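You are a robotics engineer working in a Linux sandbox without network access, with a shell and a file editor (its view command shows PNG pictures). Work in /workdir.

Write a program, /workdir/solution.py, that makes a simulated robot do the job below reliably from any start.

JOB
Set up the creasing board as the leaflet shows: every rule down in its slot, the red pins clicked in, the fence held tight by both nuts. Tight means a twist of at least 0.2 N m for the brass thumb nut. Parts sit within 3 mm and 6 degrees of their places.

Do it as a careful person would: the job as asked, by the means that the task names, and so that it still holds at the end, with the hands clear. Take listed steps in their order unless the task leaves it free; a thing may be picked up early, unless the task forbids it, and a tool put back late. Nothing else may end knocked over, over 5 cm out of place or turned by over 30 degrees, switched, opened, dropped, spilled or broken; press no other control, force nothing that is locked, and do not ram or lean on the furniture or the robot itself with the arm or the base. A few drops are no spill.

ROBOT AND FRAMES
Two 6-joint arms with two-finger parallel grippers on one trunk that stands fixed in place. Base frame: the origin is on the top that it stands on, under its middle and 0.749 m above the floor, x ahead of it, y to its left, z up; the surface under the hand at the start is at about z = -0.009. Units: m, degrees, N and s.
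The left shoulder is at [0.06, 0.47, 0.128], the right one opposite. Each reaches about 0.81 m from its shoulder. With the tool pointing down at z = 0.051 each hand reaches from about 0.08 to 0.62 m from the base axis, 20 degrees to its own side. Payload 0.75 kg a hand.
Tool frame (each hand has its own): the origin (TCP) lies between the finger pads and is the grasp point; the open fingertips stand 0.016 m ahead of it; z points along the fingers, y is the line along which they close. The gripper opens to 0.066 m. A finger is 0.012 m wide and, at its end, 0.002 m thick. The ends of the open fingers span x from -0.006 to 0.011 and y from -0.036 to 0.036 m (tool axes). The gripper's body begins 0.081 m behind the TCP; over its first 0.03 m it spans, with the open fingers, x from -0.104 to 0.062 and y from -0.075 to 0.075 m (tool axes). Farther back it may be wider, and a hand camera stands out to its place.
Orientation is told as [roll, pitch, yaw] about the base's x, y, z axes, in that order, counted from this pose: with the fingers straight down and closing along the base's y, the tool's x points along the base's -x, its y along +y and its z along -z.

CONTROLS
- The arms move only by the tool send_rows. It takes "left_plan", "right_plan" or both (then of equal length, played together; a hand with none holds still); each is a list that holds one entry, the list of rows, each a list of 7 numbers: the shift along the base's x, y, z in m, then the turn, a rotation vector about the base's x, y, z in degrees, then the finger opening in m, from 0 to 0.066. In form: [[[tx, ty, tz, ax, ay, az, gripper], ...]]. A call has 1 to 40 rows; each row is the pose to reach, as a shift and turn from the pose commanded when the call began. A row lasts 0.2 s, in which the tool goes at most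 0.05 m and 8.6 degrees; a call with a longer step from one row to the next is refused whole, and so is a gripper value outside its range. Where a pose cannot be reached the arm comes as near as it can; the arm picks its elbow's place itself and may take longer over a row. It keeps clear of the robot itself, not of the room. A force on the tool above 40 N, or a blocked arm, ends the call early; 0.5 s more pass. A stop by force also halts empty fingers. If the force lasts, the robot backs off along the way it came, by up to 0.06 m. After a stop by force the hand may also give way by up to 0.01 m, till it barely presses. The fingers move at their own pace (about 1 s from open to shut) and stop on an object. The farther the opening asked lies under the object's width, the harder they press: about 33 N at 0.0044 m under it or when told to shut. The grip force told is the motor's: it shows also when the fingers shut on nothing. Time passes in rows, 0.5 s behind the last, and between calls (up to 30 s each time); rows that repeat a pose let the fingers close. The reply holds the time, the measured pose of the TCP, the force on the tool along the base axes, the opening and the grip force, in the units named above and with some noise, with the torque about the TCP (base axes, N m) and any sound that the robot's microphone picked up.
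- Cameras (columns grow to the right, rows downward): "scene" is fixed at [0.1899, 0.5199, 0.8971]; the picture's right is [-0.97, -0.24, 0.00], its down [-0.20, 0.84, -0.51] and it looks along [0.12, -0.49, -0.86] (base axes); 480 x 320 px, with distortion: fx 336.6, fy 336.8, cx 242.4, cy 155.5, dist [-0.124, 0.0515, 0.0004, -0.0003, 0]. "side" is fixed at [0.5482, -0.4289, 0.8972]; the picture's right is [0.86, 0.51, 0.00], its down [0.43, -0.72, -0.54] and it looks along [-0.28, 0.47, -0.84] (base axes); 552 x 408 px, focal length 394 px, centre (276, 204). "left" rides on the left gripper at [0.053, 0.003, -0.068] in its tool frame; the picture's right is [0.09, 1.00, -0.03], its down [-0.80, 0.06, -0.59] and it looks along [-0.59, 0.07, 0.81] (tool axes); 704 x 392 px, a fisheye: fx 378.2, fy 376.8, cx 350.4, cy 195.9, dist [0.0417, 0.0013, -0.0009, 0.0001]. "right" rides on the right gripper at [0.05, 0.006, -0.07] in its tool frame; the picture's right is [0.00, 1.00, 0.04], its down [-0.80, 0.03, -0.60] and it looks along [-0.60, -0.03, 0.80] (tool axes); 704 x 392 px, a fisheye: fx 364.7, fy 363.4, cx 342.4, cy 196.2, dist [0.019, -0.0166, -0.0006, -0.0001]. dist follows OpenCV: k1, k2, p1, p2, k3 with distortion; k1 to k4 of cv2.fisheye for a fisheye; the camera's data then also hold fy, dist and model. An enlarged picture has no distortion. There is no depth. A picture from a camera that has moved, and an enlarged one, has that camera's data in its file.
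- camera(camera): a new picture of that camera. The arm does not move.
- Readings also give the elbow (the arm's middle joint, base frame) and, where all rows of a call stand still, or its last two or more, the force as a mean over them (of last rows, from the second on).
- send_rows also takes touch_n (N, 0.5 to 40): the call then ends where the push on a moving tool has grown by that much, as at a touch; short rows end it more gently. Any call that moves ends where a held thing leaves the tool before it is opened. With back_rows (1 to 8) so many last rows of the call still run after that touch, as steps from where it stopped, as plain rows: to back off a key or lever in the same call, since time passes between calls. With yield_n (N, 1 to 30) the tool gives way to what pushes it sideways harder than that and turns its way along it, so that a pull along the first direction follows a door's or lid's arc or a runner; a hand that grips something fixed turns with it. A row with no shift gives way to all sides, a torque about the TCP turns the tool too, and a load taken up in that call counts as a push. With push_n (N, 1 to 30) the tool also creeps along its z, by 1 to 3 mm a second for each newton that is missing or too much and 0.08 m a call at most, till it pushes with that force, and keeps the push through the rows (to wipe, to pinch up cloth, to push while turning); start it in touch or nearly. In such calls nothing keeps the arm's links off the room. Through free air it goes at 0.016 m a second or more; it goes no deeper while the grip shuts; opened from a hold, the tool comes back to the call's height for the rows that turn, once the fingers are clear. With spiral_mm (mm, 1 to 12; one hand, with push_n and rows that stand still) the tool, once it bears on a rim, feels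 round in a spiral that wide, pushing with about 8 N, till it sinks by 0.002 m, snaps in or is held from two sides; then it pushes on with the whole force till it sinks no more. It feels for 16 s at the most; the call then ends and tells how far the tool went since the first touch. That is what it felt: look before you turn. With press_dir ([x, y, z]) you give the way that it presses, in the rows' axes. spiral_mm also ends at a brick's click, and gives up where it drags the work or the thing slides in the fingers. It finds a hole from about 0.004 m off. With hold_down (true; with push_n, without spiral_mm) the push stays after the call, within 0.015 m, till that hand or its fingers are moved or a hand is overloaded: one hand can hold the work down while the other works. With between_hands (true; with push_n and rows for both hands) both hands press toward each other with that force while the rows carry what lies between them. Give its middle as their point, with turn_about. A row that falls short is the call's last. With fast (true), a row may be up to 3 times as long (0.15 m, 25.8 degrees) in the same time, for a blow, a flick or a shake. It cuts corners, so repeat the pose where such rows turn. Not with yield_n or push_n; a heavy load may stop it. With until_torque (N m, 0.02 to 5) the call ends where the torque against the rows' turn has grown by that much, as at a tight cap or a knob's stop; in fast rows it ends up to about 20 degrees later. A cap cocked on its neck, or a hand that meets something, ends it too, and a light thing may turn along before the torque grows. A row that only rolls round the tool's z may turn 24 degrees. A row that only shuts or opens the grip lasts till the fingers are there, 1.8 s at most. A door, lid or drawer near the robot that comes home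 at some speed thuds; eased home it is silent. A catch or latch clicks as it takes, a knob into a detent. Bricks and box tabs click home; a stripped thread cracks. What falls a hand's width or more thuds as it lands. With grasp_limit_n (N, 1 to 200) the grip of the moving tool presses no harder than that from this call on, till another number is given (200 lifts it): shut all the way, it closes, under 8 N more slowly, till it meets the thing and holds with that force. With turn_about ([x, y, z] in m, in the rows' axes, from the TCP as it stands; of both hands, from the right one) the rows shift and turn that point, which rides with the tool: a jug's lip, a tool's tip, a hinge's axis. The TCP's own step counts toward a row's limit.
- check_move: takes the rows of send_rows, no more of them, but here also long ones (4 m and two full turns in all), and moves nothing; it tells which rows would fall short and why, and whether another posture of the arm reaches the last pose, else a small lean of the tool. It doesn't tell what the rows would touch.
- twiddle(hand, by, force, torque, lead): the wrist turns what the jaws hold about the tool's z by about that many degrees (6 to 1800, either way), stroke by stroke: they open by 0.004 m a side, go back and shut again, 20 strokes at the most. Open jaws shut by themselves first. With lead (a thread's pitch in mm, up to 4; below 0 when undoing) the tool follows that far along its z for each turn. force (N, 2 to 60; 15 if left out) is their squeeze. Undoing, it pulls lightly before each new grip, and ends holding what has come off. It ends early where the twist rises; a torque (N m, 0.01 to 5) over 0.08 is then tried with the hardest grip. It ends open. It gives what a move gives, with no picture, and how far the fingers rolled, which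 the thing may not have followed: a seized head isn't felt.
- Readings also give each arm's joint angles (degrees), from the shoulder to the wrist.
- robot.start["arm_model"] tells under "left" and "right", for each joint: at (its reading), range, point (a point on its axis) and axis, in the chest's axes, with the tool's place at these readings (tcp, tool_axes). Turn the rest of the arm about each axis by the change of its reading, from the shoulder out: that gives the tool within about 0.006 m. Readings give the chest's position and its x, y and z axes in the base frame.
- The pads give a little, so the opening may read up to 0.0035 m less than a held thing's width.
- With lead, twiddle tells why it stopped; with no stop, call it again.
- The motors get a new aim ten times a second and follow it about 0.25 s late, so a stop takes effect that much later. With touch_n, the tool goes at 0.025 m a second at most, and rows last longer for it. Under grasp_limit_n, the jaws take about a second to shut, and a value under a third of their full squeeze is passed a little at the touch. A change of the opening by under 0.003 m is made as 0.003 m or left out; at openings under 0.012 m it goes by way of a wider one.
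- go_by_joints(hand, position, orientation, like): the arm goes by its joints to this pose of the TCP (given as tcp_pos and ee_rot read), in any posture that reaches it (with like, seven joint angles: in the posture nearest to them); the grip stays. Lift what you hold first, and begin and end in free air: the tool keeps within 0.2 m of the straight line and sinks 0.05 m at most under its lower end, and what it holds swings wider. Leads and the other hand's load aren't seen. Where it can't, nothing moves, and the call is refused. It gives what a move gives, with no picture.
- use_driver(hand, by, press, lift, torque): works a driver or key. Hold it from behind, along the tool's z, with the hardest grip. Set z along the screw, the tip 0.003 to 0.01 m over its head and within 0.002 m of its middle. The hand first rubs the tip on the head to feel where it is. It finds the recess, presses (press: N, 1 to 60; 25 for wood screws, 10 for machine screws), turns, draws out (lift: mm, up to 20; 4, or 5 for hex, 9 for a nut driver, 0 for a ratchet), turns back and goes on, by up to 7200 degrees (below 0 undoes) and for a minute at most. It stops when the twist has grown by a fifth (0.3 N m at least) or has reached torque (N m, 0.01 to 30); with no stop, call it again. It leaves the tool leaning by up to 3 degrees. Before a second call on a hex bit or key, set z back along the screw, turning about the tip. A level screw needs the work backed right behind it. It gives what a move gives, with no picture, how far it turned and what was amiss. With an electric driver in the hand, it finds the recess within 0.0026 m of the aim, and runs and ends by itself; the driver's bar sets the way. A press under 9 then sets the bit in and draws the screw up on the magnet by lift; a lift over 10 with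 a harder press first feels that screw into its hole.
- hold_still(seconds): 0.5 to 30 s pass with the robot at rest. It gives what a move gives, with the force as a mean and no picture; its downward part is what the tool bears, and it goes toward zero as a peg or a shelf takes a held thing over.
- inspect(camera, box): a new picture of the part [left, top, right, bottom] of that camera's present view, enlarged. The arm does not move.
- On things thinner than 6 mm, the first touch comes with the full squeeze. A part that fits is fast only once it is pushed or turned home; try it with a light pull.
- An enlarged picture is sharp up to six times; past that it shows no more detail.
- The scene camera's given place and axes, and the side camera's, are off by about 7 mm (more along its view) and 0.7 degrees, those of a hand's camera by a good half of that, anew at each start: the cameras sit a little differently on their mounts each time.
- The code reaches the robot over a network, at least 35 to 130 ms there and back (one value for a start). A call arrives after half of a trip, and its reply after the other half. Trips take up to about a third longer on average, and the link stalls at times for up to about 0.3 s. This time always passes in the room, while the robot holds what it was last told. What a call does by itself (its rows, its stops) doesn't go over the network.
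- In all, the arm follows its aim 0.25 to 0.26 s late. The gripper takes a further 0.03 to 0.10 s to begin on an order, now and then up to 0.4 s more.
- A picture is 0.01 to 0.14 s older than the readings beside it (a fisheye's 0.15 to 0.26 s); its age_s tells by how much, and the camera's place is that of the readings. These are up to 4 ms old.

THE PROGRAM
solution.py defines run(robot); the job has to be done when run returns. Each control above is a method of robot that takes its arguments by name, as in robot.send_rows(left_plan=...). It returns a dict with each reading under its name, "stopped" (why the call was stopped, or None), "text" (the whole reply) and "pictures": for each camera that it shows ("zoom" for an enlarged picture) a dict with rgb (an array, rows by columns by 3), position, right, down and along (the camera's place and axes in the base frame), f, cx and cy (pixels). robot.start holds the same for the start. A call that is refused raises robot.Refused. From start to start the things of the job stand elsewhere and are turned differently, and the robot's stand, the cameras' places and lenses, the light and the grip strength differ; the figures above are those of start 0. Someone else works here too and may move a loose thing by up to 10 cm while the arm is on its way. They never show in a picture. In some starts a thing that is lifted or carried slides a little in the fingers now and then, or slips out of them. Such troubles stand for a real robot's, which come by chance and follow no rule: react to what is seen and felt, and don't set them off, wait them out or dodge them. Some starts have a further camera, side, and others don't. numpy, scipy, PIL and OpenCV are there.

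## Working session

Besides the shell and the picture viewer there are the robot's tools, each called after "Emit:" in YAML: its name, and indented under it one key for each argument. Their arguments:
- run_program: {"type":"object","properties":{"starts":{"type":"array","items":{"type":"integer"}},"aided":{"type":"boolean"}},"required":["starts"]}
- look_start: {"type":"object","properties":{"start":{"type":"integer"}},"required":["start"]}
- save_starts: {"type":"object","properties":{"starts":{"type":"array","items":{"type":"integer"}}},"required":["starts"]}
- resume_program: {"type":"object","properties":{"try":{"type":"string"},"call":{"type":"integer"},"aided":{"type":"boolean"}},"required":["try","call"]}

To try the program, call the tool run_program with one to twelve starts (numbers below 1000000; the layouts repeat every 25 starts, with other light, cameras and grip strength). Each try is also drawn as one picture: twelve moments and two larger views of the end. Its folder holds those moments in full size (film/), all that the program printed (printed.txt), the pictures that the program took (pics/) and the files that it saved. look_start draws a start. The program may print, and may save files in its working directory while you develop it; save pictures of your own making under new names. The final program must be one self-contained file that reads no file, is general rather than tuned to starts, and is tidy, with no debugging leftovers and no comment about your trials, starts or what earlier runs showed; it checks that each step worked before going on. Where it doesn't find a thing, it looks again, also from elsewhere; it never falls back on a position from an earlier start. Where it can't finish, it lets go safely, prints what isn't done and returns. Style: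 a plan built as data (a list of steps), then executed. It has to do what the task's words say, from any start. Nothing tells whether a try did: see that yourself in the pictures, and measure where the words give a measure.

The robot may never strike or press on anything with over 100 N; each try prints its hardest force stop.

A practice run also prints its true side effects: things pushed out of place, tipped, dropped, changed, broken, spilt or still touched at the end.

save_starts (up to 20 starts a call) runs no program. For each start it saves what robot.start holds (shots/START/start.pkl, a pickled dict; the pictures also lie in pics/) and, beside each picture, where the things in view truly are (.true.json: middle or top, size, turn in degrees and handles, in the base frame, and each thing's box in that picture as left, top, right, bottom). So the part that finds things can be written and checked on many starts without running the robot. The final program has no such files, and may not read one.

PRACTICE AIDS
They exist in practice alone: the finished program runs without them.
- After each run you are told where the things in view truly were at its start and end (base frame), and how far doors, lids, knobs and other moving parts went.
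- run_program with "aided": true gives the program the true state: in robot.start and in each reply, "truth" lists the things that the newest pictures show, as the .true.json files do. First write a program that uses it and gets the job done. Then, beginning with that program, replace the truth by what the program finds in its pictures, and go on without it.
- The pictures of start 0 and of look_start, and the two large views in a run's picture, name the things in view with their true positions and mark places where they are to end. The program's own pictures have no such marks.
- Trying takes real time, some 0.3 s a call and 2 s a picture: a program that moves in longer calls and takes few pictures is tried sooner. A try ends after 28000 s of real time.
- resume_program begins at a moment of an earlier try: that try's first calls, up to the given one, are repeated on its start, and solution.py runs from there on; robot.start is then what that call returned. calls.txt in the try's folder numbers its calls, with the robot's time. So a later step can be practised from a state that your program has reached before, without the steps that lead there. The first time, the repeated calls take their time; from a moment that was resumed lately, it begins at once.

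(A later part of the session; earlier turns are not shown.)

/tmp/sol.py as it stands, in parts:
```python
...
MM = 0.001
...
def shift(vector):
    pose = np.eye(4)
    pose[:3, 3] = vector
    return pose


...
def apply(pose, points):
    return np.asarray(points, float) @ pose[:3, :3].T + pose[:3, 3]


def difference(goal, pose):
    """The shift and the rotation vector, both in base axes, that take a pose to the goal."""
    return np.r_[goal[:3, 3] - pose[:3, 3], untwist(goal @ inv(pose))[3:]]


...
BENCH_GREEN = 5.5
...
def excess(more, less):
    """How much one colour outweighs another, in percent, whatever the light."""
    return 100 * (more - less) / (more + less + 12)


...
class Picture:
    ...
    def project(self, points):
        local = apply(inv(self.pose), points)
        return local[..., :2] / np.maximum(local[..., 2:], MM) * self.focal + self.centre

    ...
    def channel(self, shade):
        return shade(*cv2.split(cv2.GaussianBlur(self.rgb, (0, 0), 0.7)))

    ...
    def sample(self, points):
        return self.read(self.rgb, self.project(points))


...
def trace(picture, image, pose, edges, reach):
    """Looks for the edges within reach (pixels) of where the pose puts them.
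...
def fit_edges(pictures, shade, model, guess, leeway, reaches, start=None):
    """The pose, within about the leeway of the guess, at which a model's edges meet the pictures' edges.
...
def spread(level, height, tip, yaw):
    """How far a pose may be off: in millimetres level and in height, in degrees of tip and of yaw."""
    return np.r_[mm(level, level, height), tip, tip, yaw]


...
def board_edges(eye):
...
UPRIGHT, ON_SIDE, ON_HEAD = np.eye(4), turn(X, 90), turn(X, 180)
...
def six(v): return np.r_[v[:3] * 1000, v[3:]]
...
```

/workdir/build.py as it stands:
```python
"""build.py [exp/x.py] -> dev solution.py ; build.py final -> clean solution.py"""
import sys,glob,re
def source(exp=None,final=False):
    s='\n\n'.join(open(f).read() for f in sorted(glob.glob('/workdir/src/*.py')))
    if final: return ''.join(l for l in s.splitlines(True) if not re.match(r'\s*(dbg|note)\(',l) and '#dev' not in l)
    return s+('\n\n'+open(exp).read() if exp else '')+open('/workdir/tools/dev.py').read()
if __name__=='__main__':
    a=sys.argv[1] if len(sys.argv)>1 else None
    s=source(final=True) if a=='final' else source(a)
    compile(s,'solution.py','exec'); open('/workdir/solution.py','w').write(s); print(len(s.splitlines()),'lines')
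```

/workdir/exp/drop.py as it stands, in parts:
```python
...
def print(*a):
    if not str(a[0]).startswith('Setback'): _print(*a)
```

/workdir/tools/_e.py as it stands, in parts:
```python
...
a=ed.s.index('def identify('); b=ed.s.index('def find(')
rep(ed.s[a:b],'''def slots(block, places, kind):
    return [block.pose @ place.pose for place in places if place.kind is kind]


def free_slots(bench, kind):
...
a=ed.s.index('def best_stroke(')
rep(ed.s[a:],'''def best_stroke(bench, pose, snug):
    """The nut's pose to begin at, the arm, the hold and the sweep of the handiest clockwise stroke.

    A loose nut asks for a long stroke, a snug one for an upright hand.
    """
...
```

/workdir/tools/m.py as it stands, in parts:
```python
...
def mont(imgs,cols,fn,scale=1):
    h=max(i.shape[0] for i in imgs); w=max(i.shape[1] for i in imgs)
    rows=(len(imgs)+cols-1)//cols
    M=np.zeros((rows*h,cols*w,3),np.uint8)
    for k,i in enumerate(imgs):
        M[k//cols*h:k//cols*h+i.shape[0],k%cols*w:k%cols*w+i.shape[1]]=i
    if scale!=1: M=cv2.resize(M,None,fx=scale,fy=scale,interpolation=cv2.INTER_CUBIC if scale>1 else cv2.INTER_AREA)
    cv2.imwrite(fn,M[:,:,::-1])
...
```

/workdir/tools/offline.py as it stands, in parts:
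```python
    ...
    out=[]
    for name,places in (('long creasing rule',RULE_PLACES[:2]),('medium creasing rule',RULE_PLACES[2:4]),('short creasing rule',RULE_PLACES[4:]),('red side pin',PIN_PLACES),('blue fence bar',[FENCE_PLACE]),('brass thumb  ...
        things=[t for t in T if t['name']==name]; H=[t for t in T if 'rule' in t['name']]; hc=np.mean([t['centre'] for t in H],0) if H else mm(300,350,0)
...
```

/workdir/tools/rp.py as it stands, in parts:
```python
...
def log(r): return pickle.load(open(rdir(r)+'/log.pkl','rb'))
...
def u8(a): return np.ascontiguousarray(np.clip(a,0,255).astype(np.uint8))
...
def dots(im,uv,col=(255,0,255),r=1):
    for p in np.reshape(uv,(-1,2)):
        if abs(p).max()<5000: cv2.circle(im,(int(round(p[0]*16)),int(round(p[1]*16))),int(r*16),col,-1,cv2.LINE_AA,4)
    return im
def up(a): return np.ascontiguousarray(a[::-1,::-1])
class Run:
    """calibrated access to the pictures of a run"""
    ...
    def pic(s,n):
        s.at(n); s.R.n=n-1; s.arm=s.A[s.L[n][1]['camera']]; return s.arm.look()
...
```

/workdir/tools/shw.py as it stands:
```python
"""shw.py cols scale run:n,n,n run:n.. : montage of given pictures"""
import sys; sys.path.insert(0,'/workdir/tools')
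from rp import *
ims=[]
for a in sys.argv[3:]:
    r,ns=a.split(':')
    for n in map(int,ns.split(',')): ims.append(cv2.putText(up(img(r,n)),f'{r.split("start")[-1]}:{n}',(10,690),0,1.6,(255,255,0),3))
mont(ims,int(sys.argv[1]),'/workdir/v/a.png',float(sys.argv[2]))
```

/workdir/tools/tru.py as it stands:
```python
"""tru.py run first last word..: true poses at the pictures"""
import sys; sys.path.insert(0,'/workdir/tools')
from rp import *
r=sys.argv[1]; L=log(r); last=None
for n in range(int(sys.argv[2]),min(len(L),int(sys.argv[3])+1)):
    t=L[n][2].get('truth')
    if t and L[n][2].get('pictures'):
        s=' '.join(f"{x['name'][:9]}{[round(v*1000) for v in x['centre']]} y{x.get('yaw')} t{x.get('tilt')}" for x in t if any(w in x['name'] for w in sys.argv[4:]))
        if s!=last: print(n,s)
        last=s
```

```bash
cd /workdir && cat src/40_board.py src/50_calibration.py; grep -v "creep\|track" runs/037_start223/dbg.txt | awk '($1>29 && $1<41) || ($1>255 && $1<270)' | cut -c1-150
```

```text
# ------------------------------------------------------------------- the board and the rule holder

BOARD_HALF = mm(135, 125, 0)
BOARD_HEIGHT = 0.018
CHAMFER = 0.00115
PIN_HOLES = [mm(-115, 20, 0), mm(-115, -60, 0)]
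STUDS = [mm(-60, 102, 0), mm(60, 102, 0)]
STUD_HEIGHT = 0.027
LONG, MEDIUM, SHORT = 0.144, 0.090, 0.034
SLOTS = ([(LONG, flat(mm(0, y, 0), 0)) for y in (30, -70)]
         + [(MEDIUM, flat(mm(x, -20, 0), 90)) for x in (-75, 75)]
         + [(SHORT, flat(mm(x, y, 0), 90)) for x in (-75, 75) for y in (54, -94)])
HOLDER_HALF = mm(90, 85, 0)
HOLDER_HEIGHT = 0.016
HOLDER_SLOTS = [(length, flat(mm(x, y, 0), 0)) for length, x, y in (
    (LONG, 0, 68), (LONG, 0, 34), (MEDIUM, -30, 0), (MEDIUM, 30, -34),
    (SHORT, 60, 0), (SHORT, -60, -34), (SHORT, -40, -68), (SHORT, 40, -68))]
WORK_AREA = (-0.12, -0.62), (0.80, 0.66)


def block_edges(eye, half, step, height=None):
    """The outline of a block whose top is centred on the origin; given its height, with the near foot."""
    edges = [np.zeros((0, 9))]
    for normal in (X, Y, -X, -Y):
        middle, span = normal * half, 0.94 * np.cross(Z, normal) * half
        if eye @ normal > norm(middle):
            if height is None:
                continue
            middle = middle - height * Z
        edges.append(segment(middle - span, middle + span, -normal, max(int(2 * norm(span) / step), 6)))
    return np.vstack(edges)


def board_edges(eye):
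    edges = [ring(hole - CHAMFER * Z, 0.0031, 1, 12) for hole in PIN_HOLES]
    for length, slot in SLOTS:
        along, across, _, middle = slot[:3].T
        middle = middle - CHAMFER * Z
        for side in (-1, 1):
            wall, span = middle + side * 0.0012 * across, (length / 2 - 0.0016) * along
            end = middle + side * (length / 2 + 0.0004) * along
            edges += [segment(wall - span, wall + span, side * across, int(length / 0.007) + 3),
                      segment(end - MM * across, end + MM * across, side * along, 1)]
    edges = np.vstack(edges)
    sight = eye - edges[:, :3]
    edges = edges[(sight * edges[:, 6:]).sum(1) < 0.75 * sight[:, 2]]
    return np.vstack([edges, block_edges(eye, BOARD_HALF, 0.009)])


def holder_edges(eye):
    return block_edges(eye, HOLDER_HALF, 0.006, HOLDER_HEIGHT)


def is_wood(colours):
    red, green, blue = np.moveaxis(colours + 5, -1, 0)
    return (red > 1.25 * blue) & (red > green) & (green > 1.03 * blue) & (green > 0.45 * red)


def match_wooden(picture, height, half, lines, area=WORK_AREA):
    """The likeliest pose of a wooden block with dark lines, (length, pose) each, on its top."""
    cell = 0.003
    points = grid(*area, cell / 2) + height * Z
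    colours, seen = picture.sample(points)
    wood = cv2.morphologyEx((is_wood(colours) & seen).astype(np.uint8), cv2.MORPH_CLOSE, np.ones((11, 11)))
    ground = cv2.morphologyEx(colours[..., 0], cv2.MORPH_CLOSE, np.ones((11, 11)))
    dark = np.clip(3 * (ground - colours[..., 0]) / (ground + 20) - 0.3, 0, 1) * wood
    cues = np.dstack([(2.0 * wood - 1) * seen, cv2.GaussianBlur(dark, (0, 0), 2.5)]).astype(np.float32)[::2, ::2]
    size = int(norm(half) / cell) + 5
    around = grid([-size] * 2, [size + 1] * 2, 1) * cell
    beyond = (abs(around) - half)[..., :2].max(-1)
    marks = sum((abs(apply(inv(pose), around)) <= [length / 2, cell, 1]).all(-1) for length, pose in lines)
    template = np.dstack([0.2 * (beyond < 0) - np.sign(beyond) * (abs(beyond) < 0.012), 10.0 * marks])
    best = (-np.inf, None)
    for yaw in range(0, 360, 4):
        turned = cv2.warpAffine(template.astype(np.float32), cv2.getRotationMatrix2D((size, size), yaw, 1), None)
        _, score, _, (column, row) = cv2.minMaxLoc(cv2.matchTemplate(cues, turned, cv2.TM_CCORR))
        if score > best[0]:
            best = score, flat(points[2 * (row + size), 2 * (column + size)], yaw)
    return best[1]


def find_board(picture, height, leeway):
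    """The board's fit in a picture that may show it anywhere, or None."""
    guess = match_wooden(picture, height, BOARD_HALF, SLOTS)
    fits = [fit_edges([picture], woodiness, board_edges, guess @ flip, leeway, (18, 12, 8, 5, 3, 2.5))
            for flip in (np.eye(4), flat(mm(0, -40, 0), 180))]
    best = max(fits, key=lambda fit: fit.matched)
    dbg('find_board', [(f.matched, round(f.support, 2)) for f in fits], best.pose[:3, 3] * 1000, heading(best.pose[:3, 0]), tilt(best.pose))
    return best if best.matched > 130 and best.support > 0.85 else None


@dataclass(eq=False)
class Block:
    """A slotted wooden block. Its frame lies in the middle of its top."""
    name: str
    half: np.ndarray
    slots: list
    edges: object
    pose: np.ndarray = None

    def distance(self, points):
        """About how far the nearest of the points lies outside the block's outline."""
        return (abs(apply(inv(self.pose), points)) - self.half)[:, :2].max(1).min()

    def top(self):
        return apply(self.pose, corners(-self.half, self.half))
# ------------------------------------------------------------------------------------- calibration

ERROR_SPREAD = np.r_[mm(5, 5, 5), 0.3, 0.3, 0.3, 0.7, 0.5, 0.5, 3, 3, 3, mm(3, 3, 7), 0.5, 0.5, 0.5]
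ERROR_PROBE = 0.01
# Hand poses counted along the way from the shoulder to the board: back, aside, height, yaw, lean, roll.
CALIBRATION_VIEWS = [(0.26, 0.10, 0.13, -20, -28, 0), (0.20, -0.08, 0.24, 20, -15, 0),
                     (0.08, 0.00, 0.24, 60, 15, 20), (0.04, 0.00, 0.14, 150, 0, 0),
                     (0.00, -0.04, 0.11, 80, 0, 0), (0.03, 0.00, 0.11, 0, 0, 0),
                     (0.08, 0.00, 0.24, -60, 15, -20), (0.04, 0.00, 0.14, -150, 0, 0),
                     (0.00, 0.04, 0.11, -80, 0, 0)]


class Calibration:
    """Least squares for the errors of the arms (stand, joint zeros, camera bracket) and the board's pose."""

    def __init__(self, arms, board):
        self.arms = arms
        self.prior = np.r_[np.zeros(18 * len(arms)), board[:3, 3], heading(board[:3, 0])]
        self.scale = np.r_[np.tile(ERROR_SPREAD, len(arms)), 0.1, 0.1, 0.05, 20]
        self.state = self.prior.copy()
        self.sightings = []

    def board(self, state=None):
        state = self.state if state is None else state
        return flat(state[-4:-1], state[-1])

    def add(self, arm, picture, fit, fingers=False):
        floor = spread(0.1, 0.1, 0.15, 0.15) if fingers else spread(0.15, 0.15, 0.05, 0.05)
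        covariance = inv(fit.information + np.diag(spread(50, 50, 20, 20) ** -2)) + np.diag(floor ** 2)
        root, seen = inv(np.linalg.cholesky(covariance)), inv(fit.pose) @ picture.pose
        own, joints = 18 * self.arms.index(arm) + np.arange(18), picture.joints

        def residual(state):
            tool = np.eye(4) if fingers else inv(arm.tool_at(joints, state[own])) @ self.board(state)
            return root @ untwist(seen @ inv(arm.bracket(state[own])) @ tool)

        self.sightings.append((residual, np.r_[own, -4:0]))
        return self.solve()

    def solve(self):
        """Updates the arms and tells how badly the worst sighting fits, in standard deviations."""
        probes = np.diag(self.scale * ERROR_PROBE)
        for _ in range(3):
            normal, gradient, worst = np.eye(len(self.state)), (self.state - self.prior) / self.scale, 0.0
            for residual, columns in self.sightings:
                value = residual(self.state)
                slopes = np.zeros((6, len(self.state)))
                for column in columns:
                    slopes[:, column] = (residual(self.state + probes[column])
                                         - residual(self.state - probes[column])) / (2 * ERROR_PROBE)
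                normal += slopes.T @ slopes
                gradient += slopes.T @ value
                worst = max(worst, norm(value))
            self.state = self.state - self.scale * np.linalg.solve(normal, gradient)
        for arm, errors in zip(self.arms, self.state[:-4].reshape(-1, 18)):
            arm.errors = errors
        return worst


def first_sight_of_board(arm):
    for x, y, yaw in ((0.30, 0.12, 0), (0.26, 0.04, -60), (0.34, 0.10, -150), (0.30, 0.28, 0)):
        arm.move(hand([x, y * arm.mirror, 0.28], yaw * arm.mirror))
        picture = arm.look()
        fit = find_board(picture, BOARD_HEIGHT, spread(30, 30, 6, 6))
        if fit:
            return picture, fit
    raise Trouble(f"the {arm.side} camera does not find the board")


def calibration_poses(arm, board):
    bearing = board[:3, 3] - arm.chain.shoulder
    over = flat(arm.chain.shoulder * [1, 1, 0], heading(bearing)) @ shift(min(norm(bearing[:2]) - 0.03, 0.52) * X)
    side = arm.mirror
    for back, aside, height, yaw, lean, roll in CALIBRATION_VIEWS:
        position = apply(over, [-back, aside * side, board[2, 3] + height])
        position[0] = np.clip(position[0], 0.21, 0.36)
        pose = hand(position, heading(bearing) + yaw * side, lean, roll * side)
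        if arm.reaches(pose):
            yield pose


def calibrate(arms):
    """Calibrates both arms and gives the board's pose."""
    calibration = None
    for arm in arms:
        picture, fit = first_sight_of_board(arm)
        arm.measure_stiction()
        calibration = calibration or Calibration(arms, fit.pose)
        calibration.add(arm, picture, fit)
        for pose in calibration_poses(arm, calibration.board()):
            arm.move(pose)
            picture = arm.look(calibration.board()[:3, 3], 0.19)
            fit = fit_edges([picture], woodiness, board_edges, calibration.board(), spread(15, 15, 3, 3), (16, 10, 5, 3, 2.5))
            dbg('view', arm.side, fit.matched, fit.support, six(untwist(inv(calibration.board()) @ fit.pose)))
            if fit.support < 0.85 or fit.matched < 50:
                fit = find_board(picture, calibration.board()[2, 3], spread(30, 30, 6, 6))
            if fit and calibration.add(arm, picture, fit) > 9:
                raise Trouble("the board moved while the arms were being calibrated")
        for opening in (0.03, OPEN):
            arm.grip(opening)
            picture = arm.look(arm.pose[:3, 3], 0.06)
            picture.hidden[:] = 0
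            fit = fit_edges([picture], brightness, lambda eye: finger_edges(arm.width), picture.pose @ inv(arm.bracket()),
                            spread(2, 2, 1, 1), (12, 8, 4, 2.5))
            dbg('fingers', arm.side, fit.matched, fit.support, six(untwist(arm.bracket() @ inv(picture.pose) @ fit.pose)))
            if fit.support > 0.6:
                w = calibration.add(arm, picture, fit, fingers=True)
                dbg('worst', w)
        dbg('errors', six(arm.errors[:6]), arm.errors[6:12], six(arm.errors[12:]), calibration.state[-4:] * [1000, 1000, 1000, 1])
        arm.finger_margin = 3
        arm.move(shift(0.08 * Z) @ arm.pose)
        arm.park()
    note(errors=[a.errors for a in arms], board=calibration.board(), mounts=[a.mount for a in arms])
    return calibration.board()
  30 fingers left 89 0.98 [ 0.09  0.01 -0.27  0.21  0.03 -0.06]
  30 worst 3.33
  30 errors [-0.03 -0.    0.05 -0.   -0.25 -0.  ] [-0.    0.35 -0.12  0.46 -0.39  1.29] [0.15 2.87 8.29 0.23 0.23 0.09] [331.47 167.57  18.79 -93.32]
  34 find_board [(66, 0.99), (64, 0.7)] [341.41 175.64  36.85] -93.56 7.14
  36 find_board [(170, 0.85), (105, 0.5)] [338.2  181.37  26.86] -95.36 2.05
  38 find_board [(77, 0.88), (56, 0.64)] [340.14 180.07  23.11] -95.29 2.28
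  40 find_board [(0, 0.0), (0, 0.0)] [582.   4.  18.] 24.00 0.00
  40 TROUBLE the right camera does not find the board
 259 find_board [(67, 1.0), (65, 0.7)] [341.75 175.95  34.86] -93.84 6.25
 261 find_board [(172, 0.86), (107, 0.51)] [338.06 181.28  26.78] -95.36 2.06
 265 stiction right [0.1  0.97 0.   0.18 0.38 0.21]
 267 view right 202 0.80 [-3.65 -5.66 -4.4   0.27 -0.27  0.59]
 267 find_board [(202, 0.8), (102, 0.4)] [322.32 171.11  14.34] -93.11 0.39
 269 view right 116 0.87 [-1.13 -0.08  2.32  0.2   0.31  0.21]
```

```bash
cd /workdir/tools && cat > _a.py <<'E'
from rp import *
ims=[]
for r,n in (('037_start223',36),('037_start223',267),('035_start108',10),('035_start108',40),('035_start117',40),('037_start223',34)):
    R=Run(r); p=R.pic(n)
    f=fit_edges([p], woodiness, board_edges, R.board, spread(15, 15, 3, 3), (16, 10, 5, 3, 2.5)); print(r,n,f.matched,f.support,six(difference(f.pose,R.board)))
    e=board_edges(apply(inv(f.pose),p.eye)); im=u8(p.rgb); ch=p.channel(woodiness)
    for x in e:
        o,_=trace(p,ch,f.pose,x[None],2.5)
        if len(o): dots(im,p.project(apply(f.pose,x[:3])),(0,255,0) if abs(o[0])<1 else (255,0,255),1.3)
    ims.append(up(im))
mont(ims,3,'/workdir/v/a.png',0.85)
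E
python3 _a.py
```

```text
037_start223 36 241 0.9026217228464419 [-0.02 -0.    0.13 -0.16  0.1  -0.01]
037_start223 267 206 0.807843137254902 [-2.46  4.23 -1.02  0.04 -0.16  0.27]
035_start108 10 197 0.8528138528138528 [-0.41 -1.99  0.23  0.02  0.05  0.01]
035_start108 40 172 0.7478260869565218 [ 0.23  1.77 -0.65 -0.4  -0.25 -0.07]
035_start117 40 183 0.7922077922077922 [ 0.36  0.38 -0.11 -0.16 -0.05 -0.09]
037_start223 34 72 1.0 [-1.57 -1.41  2.68  1.69  0.47  0.59]
```

View /workdir/v/a.png

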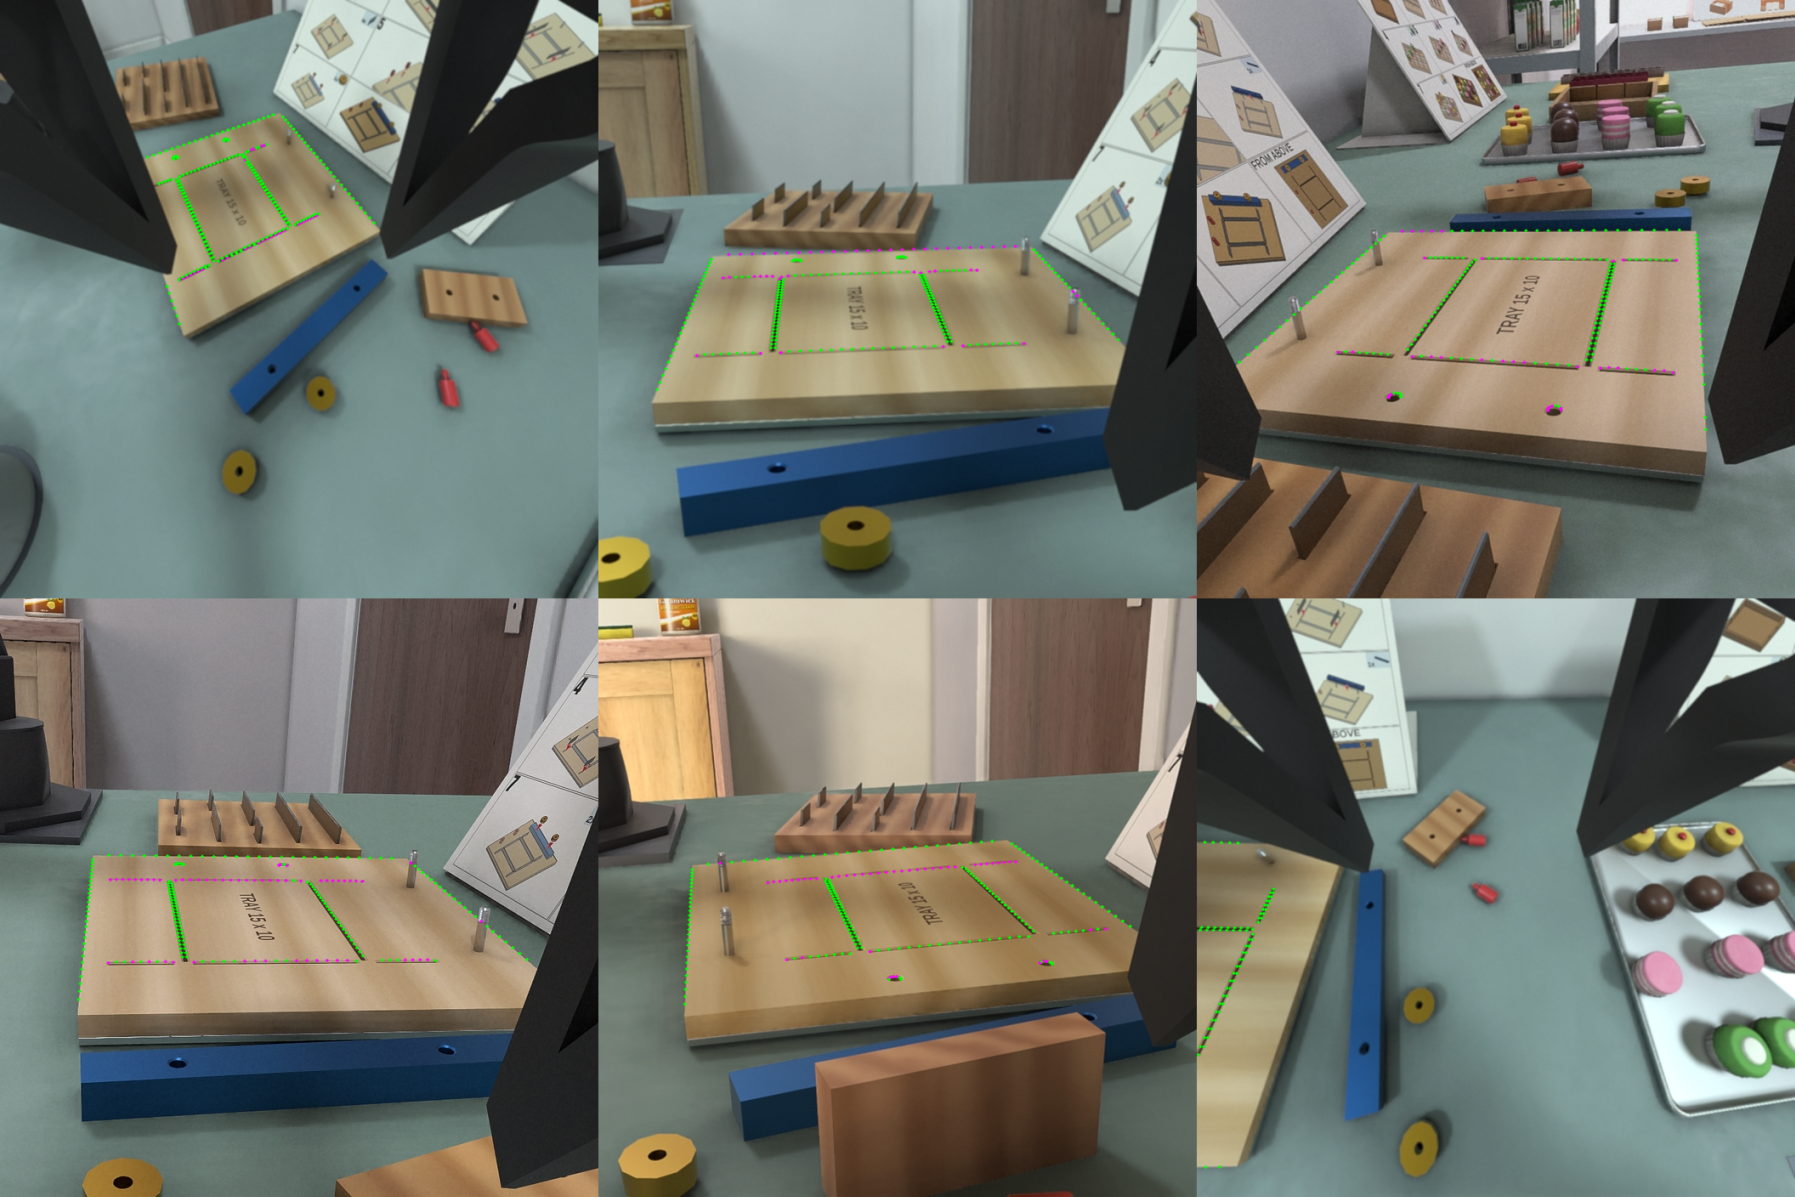

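```bash
cd /workdir/tools && cat > _c.py <<'E'
from rp import *
import json
rows=[]
for d in sorted(glob.glob('/workdir/shots/*'),key=lambda s:int(s.split('/')[-1])):
    for cam in ('right','left'):
        im=cv2.imread(f'{d}/pics/000_{cam}.png')[:,:,::-1].astype(np.float32); im=cv2.GaussianBlur(im,(0,0),0.7)
        T=json.load(open(f'{d}/pics/000_{cam}.true.json')); T=T if isinstance(T,list) else T['things']
        r,g,b=cv2.split(im); row=dict(start=d.split('/')[-1],cam=cam)
        m=(excess(g,r)>3)&(g>50)&(excess(b,g)<5)&(excess(g,b)<15)
        if m.mean()<0.05: continue
        row['bench']=np.median(im[m],0)
        for key,word,sh,q in (('nut','thumb nut',brassiness,70),('pin','side pin',redness,80),('fence','fence',blueness,92),('board','creasing board',woodiness,60),('holder','holder',lambda r,g,b:excess(r,b),60)):
            for t in T:
                if word in t['name'] and 'box' in t:
                    l,tp,rr,bt=np.clip(t['box'],0,None); c=im[tp:bt,l:rr].reshape(-1,3)
                    if len(c)<60: continue
                    v=sh(*c.T); col=np.median(c[v>=np.percentile(v,q)],0)
                    if key not in row or sh(*col)>sh(*row[key]): row[key]=col
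        rows.append(row)
pickle.dump(rows,open('/tmp/cols.pkl','wb'))
def st(name,v): v=np.array(v); print(f'{name:22s} n={len(v)}',np.percentile(v,[0,2,10,50,90,98,100]).round(1))
for mode in ('raw','green','both'):
    print(mode)
    def bal(row):
        r,g,b=row['bench']; k=np.ones(3)
        if mode=='both': k[2]*=1+(excess(r,b)+4)/48; b=b*k[2]
        if mode!='raw': k[1]*=1+(BENCH_GREEN-excess(g,(r+b)/2))/48
        return k
    if mode=='raw': st('bench r-b',[excess(r['bench'][0],r['bench'][2]) for r in rows]); st('bench g',[excess(r['bench'][1],r['bench'][[0,2]].mean()) for r in rows])
    for sh,keys in ((brassiness,('nut','board','holder')),(redness,('pin','holder')),(blueness,('fence','bench')),(steeliness,('board',)),(greyness,('board',))):
        for k in keys: st(f'{sh.__name__} {k}',[sh(*(r[k]*bal(r))) for r in rows if k in r])
    for k in ('board','holder'):
        c=np.array([r[k]*bal(r)+5 for r in rows if k in r]); st(k+' r/b',100*c[:,0]/c[:,2]); st(k+' r/g',100*c[:,0]/c[:,1]); st(k+' g/b',100*c[:,1]/c[:,2])
E
python3 _c.py
```

```text
Traceback (most recent call last):
  File "/workdir/tools/_c.py", line 7, in <module>
    T=json.load(open(f'{d}/pics/000_{cam}.true.json')); T=T if isinstance(T,list) else T['things']
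                ~~~~^^^^^^^^^^^^^^^^^^^^^^^^^^^^^^^^^
FileNotFoundError: [Errno 2] No such file or directory: '/workdir/shots/2/pics/000_right.true.json'
```

```bash
cd /workdir/tools && sed -i "s/^        im=cv2.imread/        if not os.path.exists(f'{d}\/pics\/000_{cam}.true.json'): continue\n&/" _c.py && python3 _c.py
```

```text
raw
bench r-b              n=152 [-14.1  -9.8  -8.2  -2.5   2.    4.3   9. ]
bench g                n=152 [-0.3  1.8  3.3  5.4  7.7  9.2 10.3]
brassiness nut         n=44 [-5.7 -3.9 16.6 40.6 52.3 58.4 61.1]
brassiness board       n=141 [-23.4  11.2  13.5  17.1  21.1  23.3  30.8]
brassiness holder      n=125 [-8.5  1.2 13.2 19.  25.3 30.1 33.9]
redness pin            n=117 [12.2 22.2 33.4 39.9 47.6 51.4 53.9]
redness holder         n=125 [-13.2  -5.3   1.    6.1   9.9  13.1  15.5]
blueness fence         n=137 [-27.4  -9.4  -1.   29.7  34.9  36.6  40.5]
blueness bench         n=152 [-11.9  -8.3  -5.9  -2.8   1.4   3.5   5.4]
steeliness board       n=141 [-41.  -33.6 -30.8 -26.  -20.9 -17.   10.1]
greyness board         n=141 [-71.9 -49.7 -41.5 -27.1 -11.6  -4.4   8.9]
board r/b              n=141 [ 81.6 141.4 153.1 171.  190.2 202.2 240.5]
board r/g              n=141 [ 80.5 105.  112.6 120.7 128.  131.4 139.8]
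board g/b              n=141 [101.4 125.4 131.7 141.5 154.  161.4 190.3]
holder r/b             n=125 [ 95.7 107.  167.6 200.  236.  272.6 311.8]
holder r/g             n=125 [ 86.4  94.8 122.3 135.6 146.6 151.3 162.1]
holder g/b             n=125 [102.  115.4 131.2 147.6 168.8 187.4 204.2]
green
brassiness nut         n=44 [-6.8 -5.  15.1 40.6 52.3 58.6 60.1]
brassiness board       n=141 [-25.1  11.   13.5  16.9  20.9  22.7  28.4]
brassiness holder      n=125 [-9.2  2.6 13.6 18.8 24.8 29.4 33.5]
redness pin            n=117 [13.6 21.2 33.1 40.3 47.6 52.5 54. ]
redness holder         n=125 [-10.8  -8.4   1.    6.5   9.6  11.6  15.2]
blueness fence         n=137 [-27.4  -8.8  -0.5  29.7  34.2  36.8  38.4]
blueness bench         n=152 [-9.9 -6.9 -5.3 -2.7  0.7  1.8  4.1]
steeliness board       n=141 [-41.  -33.6 -30.8 -26.  -20.9 -17.   10.1]
greyness board         n=141 [-71.9 -49.7 -41.5 -27.1 -12.   -4.7   4.8]
board r/b              n=141 [ 81.6 141.4 153.1 171.  190.2 202.2 240.5]
board r/g              n=141 [ 78.7 102.9 113.  121.1 128.2 131.9 139.2]
board g/b              n=141 [103.6 125.  131.5 141.  153.5 159.6 180.2]
holder r/b             n=125 [ 95.7 107.  167.6 200.  236.  272.6 311.8]
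holder r/g             n=125 [ 88.3  94.7 121.4 135.4 146.  151.2 161.4]
holder g/b             n=125 [104.1 112.1 133.2 146.8 167.  184.8 202.5]
both
brassiness nut         n=44 [-11.4  -3.6  14.3  40.4  51.7  57.7  60.3]
brassiness board       n=141 [-14.7  11.   13.   16.3  20.4  23.   23.5]
brassiness holder      n=125 [-11.2   1.1  12.6  18.4  23.8  27.2  31.5]
redness pin            n=117 [12.2 21.2 33.  39.8 47.3 51.2 54.4]
redness holder         n=125 [-11.2  -8.9   2.    5.7   8.8  11.   13.1]
blueness fence         n=137 [-20.3  -7.9  -1.4  30.4  34.2  36.4  36.7]
blueness bench         n=152 [-2.7 -2.2 -2.  -1.8 -1.7 -1.6 -1.5]
steeliness board       n=141 [-31.8 -31.3 -29.2 -24.9 -21.4 -19.    4.2]
greyness board         n=141 [-44.3 -42.9 -36.6 -23.8 -13.1  -6.8   0.3]
board r/b              n=141 [ 91.8 147.2 154.9 167.  183.5 192.1 194.2]
board r/g              n=141 [ 83.9 110.2 114.1 119.  125.  129.6 131.3]
board g/b              n=141 [109.4 125.  130.1 139.4 151.9 160.4 161.9]
holder r/b             n=125 [ 93.9 105.7 171.6 198.3 222.2 246.9 277.9]
holder r/g             n=125 [ 86.8  93.8 125.7 134.2 142.6 146.2 150.7]
holder g/b             n=125 [107.5 108.  130.2 145.8 163.5 175.7 193.4]
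```

```bash
cd /workdir/tools && grep -v "creep\|track" ../runs/037_start214/dbg.txt | awk '$1>925 && $1<1092' | cut -c1-170 | grep -v "\[\]"; python3 shw.py 4 0.62 037_start222:863,865,904,949 037_start201:1062,1064,1066,1093 2>&1 | tail -1; grep -v "creep\|track" ../runs/037_start201/dbg.txt | awk '$1>1040 && $1<1135' | cut -c1-150
```

```text
 929 crest short rule 31.075693 -0.30 [ 1.8  -0.75 -1.5 ]
 929 height short rule inf
 929 leg 1.89 left 0 place
 931 crest short rule 37.05436 -1.10 [1.4  3.75 2.25]
 941 close 0.80 [-0.64  0.06 -0.91  0.13  0.05  0.27]
 957 INSERT short rule 0 11.77
 976 INSERT short rule 1 -0.22
 986 crest short rule 25.22456 -0.70 [-0.6  -0.75 -0.75]
 986 height short rule -0.00
 986 STEP short rule
1012 leads short rule [(0.9, array([ 135.54, -374.11,    4.72]))]
1016 stereo short rule [0.38 0.31 0.34] 0.14 [ 140.76 -388.51   51.9 ] tilt 89.89
1026 leads short rule [(0.32, array([484.13, -52.31,   4.72]))]
1030 stereo short rule [ 0.21  0.08 -0.  ] 0.27 [509.16 -13.61  -1.95] tilt 77.23
1033 leads short rule [(0.29, array([ -38.53, -744.05,    4.72]))]
1043 leads short rule [(0.52, array([485.94, -56.19,   4.72]))]
1049 stereo short rule [0.36 0.22 0.17] 0.36 [ 759.06   -6.53 -163.54] tilt 100.65
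1053 leads short rule [(0.43, array([489.71,   9.52,   4.72]))]
1057 stereo short rule [0.2  0.13 0.17] 0.19 [637.51 -21.   -59.06] tilt 88.56
1059 leads short rule [(0.34, array([312.2 , 180.47,   4.72]))]
1067 leads short rule [(0.21, array([  -2.78, -357.8 ,    4.72])), (0.83, array([498.22,  79.15,   4.72]))]
1073 stereo short rule [ 0.2   0.23 -0.17] 0.16 [ -17.56 -382.47   28.91] tilt 91.26
1079 stereo short rule [0.32 0.33 0.17] 0.37 [519.87  79.39 -42.29] tilt 121.00
1082 leads short rule [(0.1, array([-76.06, 229.92,   4.72])), (0.34, array([311.39, 179.06,   4.72]))]
1087 stereo short rule [0.25 0.23 0.04] 0.23 [-136.73  223.13  -55.11] tilt 82.55
1091 TROUBLE no loose short rule is to be seen
KeyError: 1064
1042 CLICK ['snap', ''] 22
1051 stereo red pin [1.78 0.81] 0.89 [360.06 162.52  22.35] tilt 0.34
1051 height red pin -0.36
1051 STEP red pin
1056 leads red pin [(0.26, array([335.53, -32.97,   5.65]))]
1060 stereo red pin [0.96 1.51] 0.64 [328.41 -36.82  18.88] tilt 89.50
1060 height red pin inf
1060 leg 34.06 right 9 place
1062 hover 35 0.57 [-0.09  0.08  0.08 -0.    0.01 -0.32]
1077 TROUBLE the fingers do not get down beside the red pin
1088 stereo red pin [0.56 1.62] 0.74 [328.58 -38.21  18.63] tilt 89.54
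1088 height red pin inf
1088 leg 31.16 right 12 place
1092 hover 51 0.84 [-0.    0.27  0.15  0.01  0.04 -0.07]
1104 TROUBLE the fingers do not get down beside the red pin
1115 stereo red pin [0.78 1.65] 0.83 [328.82 -37.7   18.16] tilt 90.17
1115 height red pin inf
1115 leg 41.17 right 12 place
1119 hover 50 0.82 [-0.05  0.79  0.23 -0.01 -0.01 -0.01]
1131 TROUBLE the fingers do not get down beside the red pin
```

```bash
cd /workdir/tools && python3 tru.py 037_start222 861 863 pin;  grep -v "creep\|track" ../runs/037_start214/dbg.txt | awk '$1>505 && $1<625' | cut -c1-170 | grep -v "\[\]"; python3 shw.py 4 0.62 037_start222:863,865,904,949 037_start201:1060,1092 037_start214:1061,1063 2>&1 | tail -1
```

```text
861 red side [261, 214, 13] y23.0 t0 red side [433, -156, 15] y-72.0 t124 pin holde[393, -183, -1] y-90.0 t0
 511 crest medium rule 20.87385 0.30 [-0.2  -1.5  -2.25]
 511 height medium rule -0.00
 511 STEP short rule
 517 crest short rule 34.67038 0.10 [ 1.4  -0.75  0.  ]
 517 height short rule inf
 517 leg 2.11 left 0 place
 519 crest short rule 37.05794 -1.50 [1.   6.75 3.75]
 529 close 0.80 [-0.5   0.72 -1.69 -0.09  0.04  0.2 ]
 531 DROP short rule [215.9    9.81  75.26]
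 533 TROUBLE dropped
 545 stereo short rule [1.7  1.66 1.43] 0.74 [213.23  -3.42  12.53] tilt 92.09
 545 height short rule inf
 545 leg 55.95 left 9 place
 547 hover 27 0.96 [ 0.07  0.43 -0.13 -0.01 -0.   -0.15]
 560 TROUBLE the fingers do not get down beside the short rule
 572 stereo short rule [1.68 1.63 1.53] 0.71 [213.13  -3.61  12.09] tilt 87.97
 572 height short rule inf
 572 leg 56.42 right 12 place
 576 hover 21 0.75 [-0.25  0.3   0.05 -0.   -0.04  0.1 ]
 590 close 22.80 [-0.25  0.93  2.11  0.03 -0.01 -0.02]
 592 load 22.80 17 0.94 [-1.02 -0.1  -0.23  0.09 -0.67 -2.73]
 595 load 22.40 18 1.00 [-0.64  0.32  0.28  0.22  0.33  0.54]
 598 offered 11 0.55 [ 1.98  0.08  0.03 -0.13 -0.58  0.13]
 609 close 0.80 [ 0.18 -0.39 -0.07  0.08 -0.05  0.41]
```

View /workdir/v/a.png

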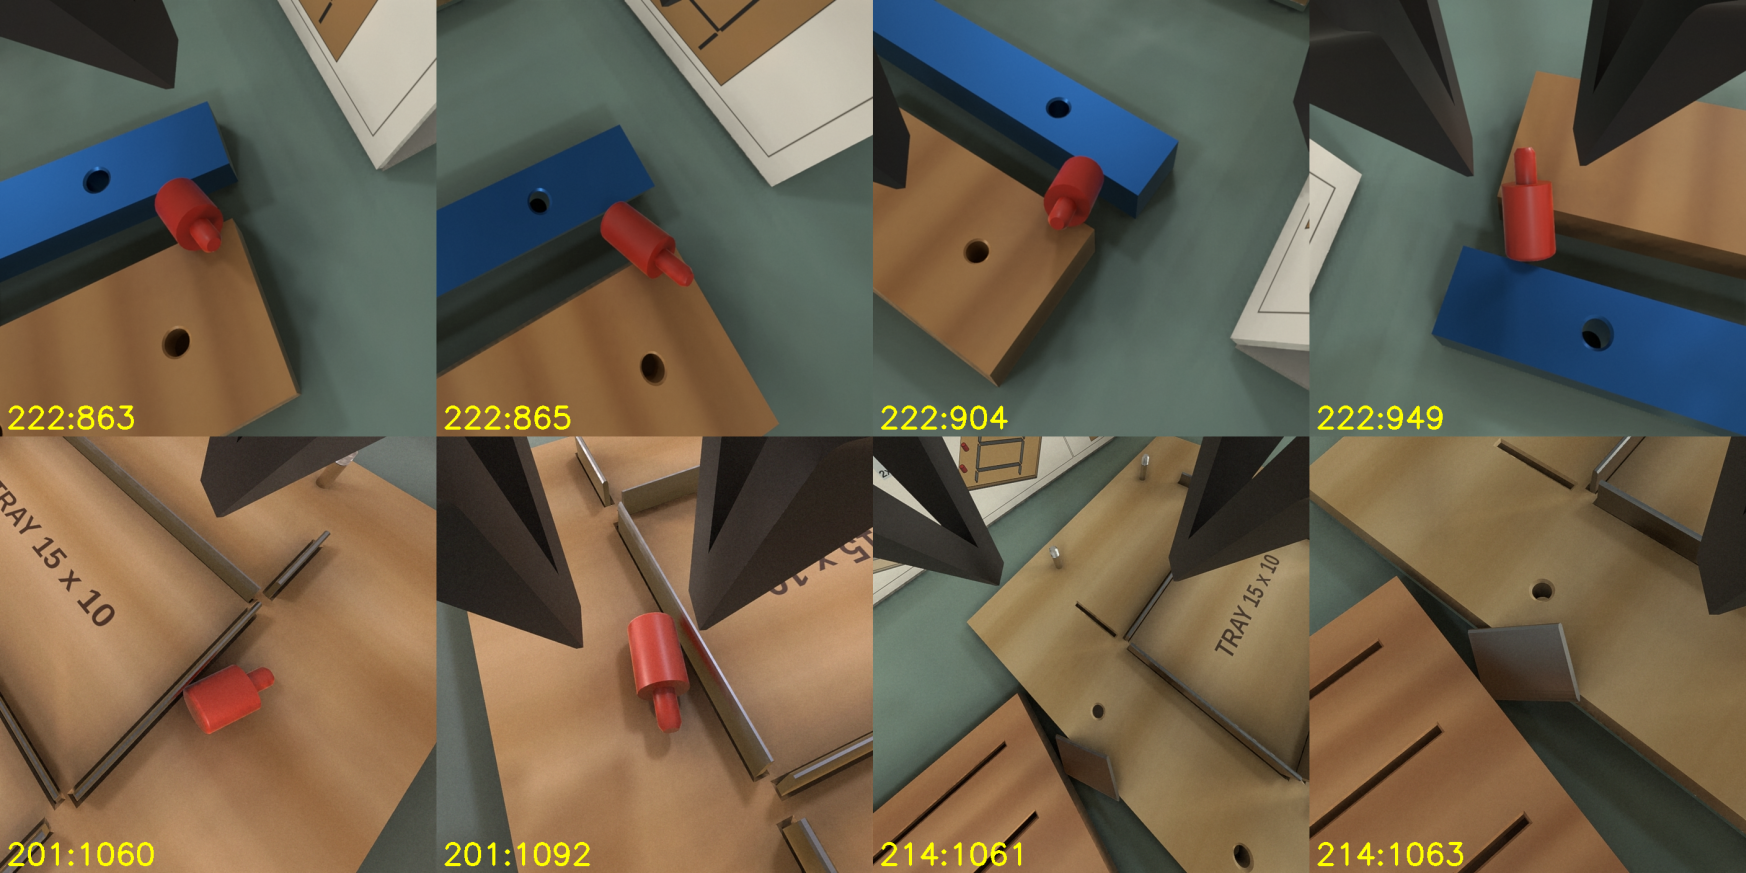

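```bash
cd /workdir/tools && cat > _b.py <<'E'
from rp import *
out=[]
for d in sorted(sum((glob.glob(f'/workdir/runs/{r}_*') for r in sys.argv[1:]),[])):
    R=Run(d); Ns=[x for x in R.N if 'bevel' in x]; sign=None; rows=[]
    for x in Ns[::-1]:
        n=x['n']; P=x['pose']; T=[t for t in R.L[n][2].get('truth') or [] if 'creasing rule' in t['name']]+[t for t in R.L[n-1][2].get('truth') or [] if 'creasing rule' in t['name']]
        t=min(T,key=lambda t:norm(t['centre']-P[:3,3]),default=None); meet=P[2,3]>0.09
        if meet: sign=np.sign((90-t['tilt'])*P[2,2]) if t and norm(t['centre']-P[:3,3])<0.02 else None
        if sign is None: print('nolabel',d[-3:],n); continue
        p=R.pic(n); Q=P@shift(x['x']*X)@(UPRIGHT if sign>0 else ON_HEAD)
        a, z = np.meshgrid(np.arange(-15, 15, 0.1), np.arange(-15, 15.01, 0.05), indexing="ij")
        rows.append(dict(tag=f'{d[-3:]}:{n}',meet=meet,im=p.sample(apply(Q,MM*np.dstack([a,0*a,z])))[0],eye=apply(inv(Q),p.eye)*1000,kind=x['kind']))
        if not meet: sign=None
    out+=rows[::-1]; log.cache_clear()
pickle.dump(out,open('/tmp/bevel.pkl','wb')); print(len(out))
ims=[cv2.putText(u8(np.hstack([o['im'][::3,20:120],o['im'][::3,-120:-20]])*(140/np.median(o['im'][:,150:450]))),o['tag'],(60,95),0,0.45,(255,255,0),1) for o in out]
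mont([cv2.copyMakeBorder(i,2,2,4,4,0) for i in ims],8,'/workdir/v/a.png',1.1)
E
python3 _b.py 037
```

```text
nolabel 201 384
nolabel 201 380
nolabel 201 328
nolabel 202 779
nolabel 202 776
nolabel 202 733
nolabel 206 1208
nolabel 206 1062
nolabel 206 716
nolabel 206 613
nolabel 206 610
nolabel 210 748
nolabel 210 709
nolabel 210 352
nolabel 214 596
nolabel 214 593
nolabel 214 467
nolabel 214 464
nolabel 214 423
nolabel 219 957
nolabel 219 954
nolabel 219 908
nolabel 219 452
nolabel 219 266
nolabel 222 395
nolabel 222 392
nolabel 223 1252
nolabel 223 896
nolabel 223 533
nolabel 223 530
nolabel 223 360
66
```

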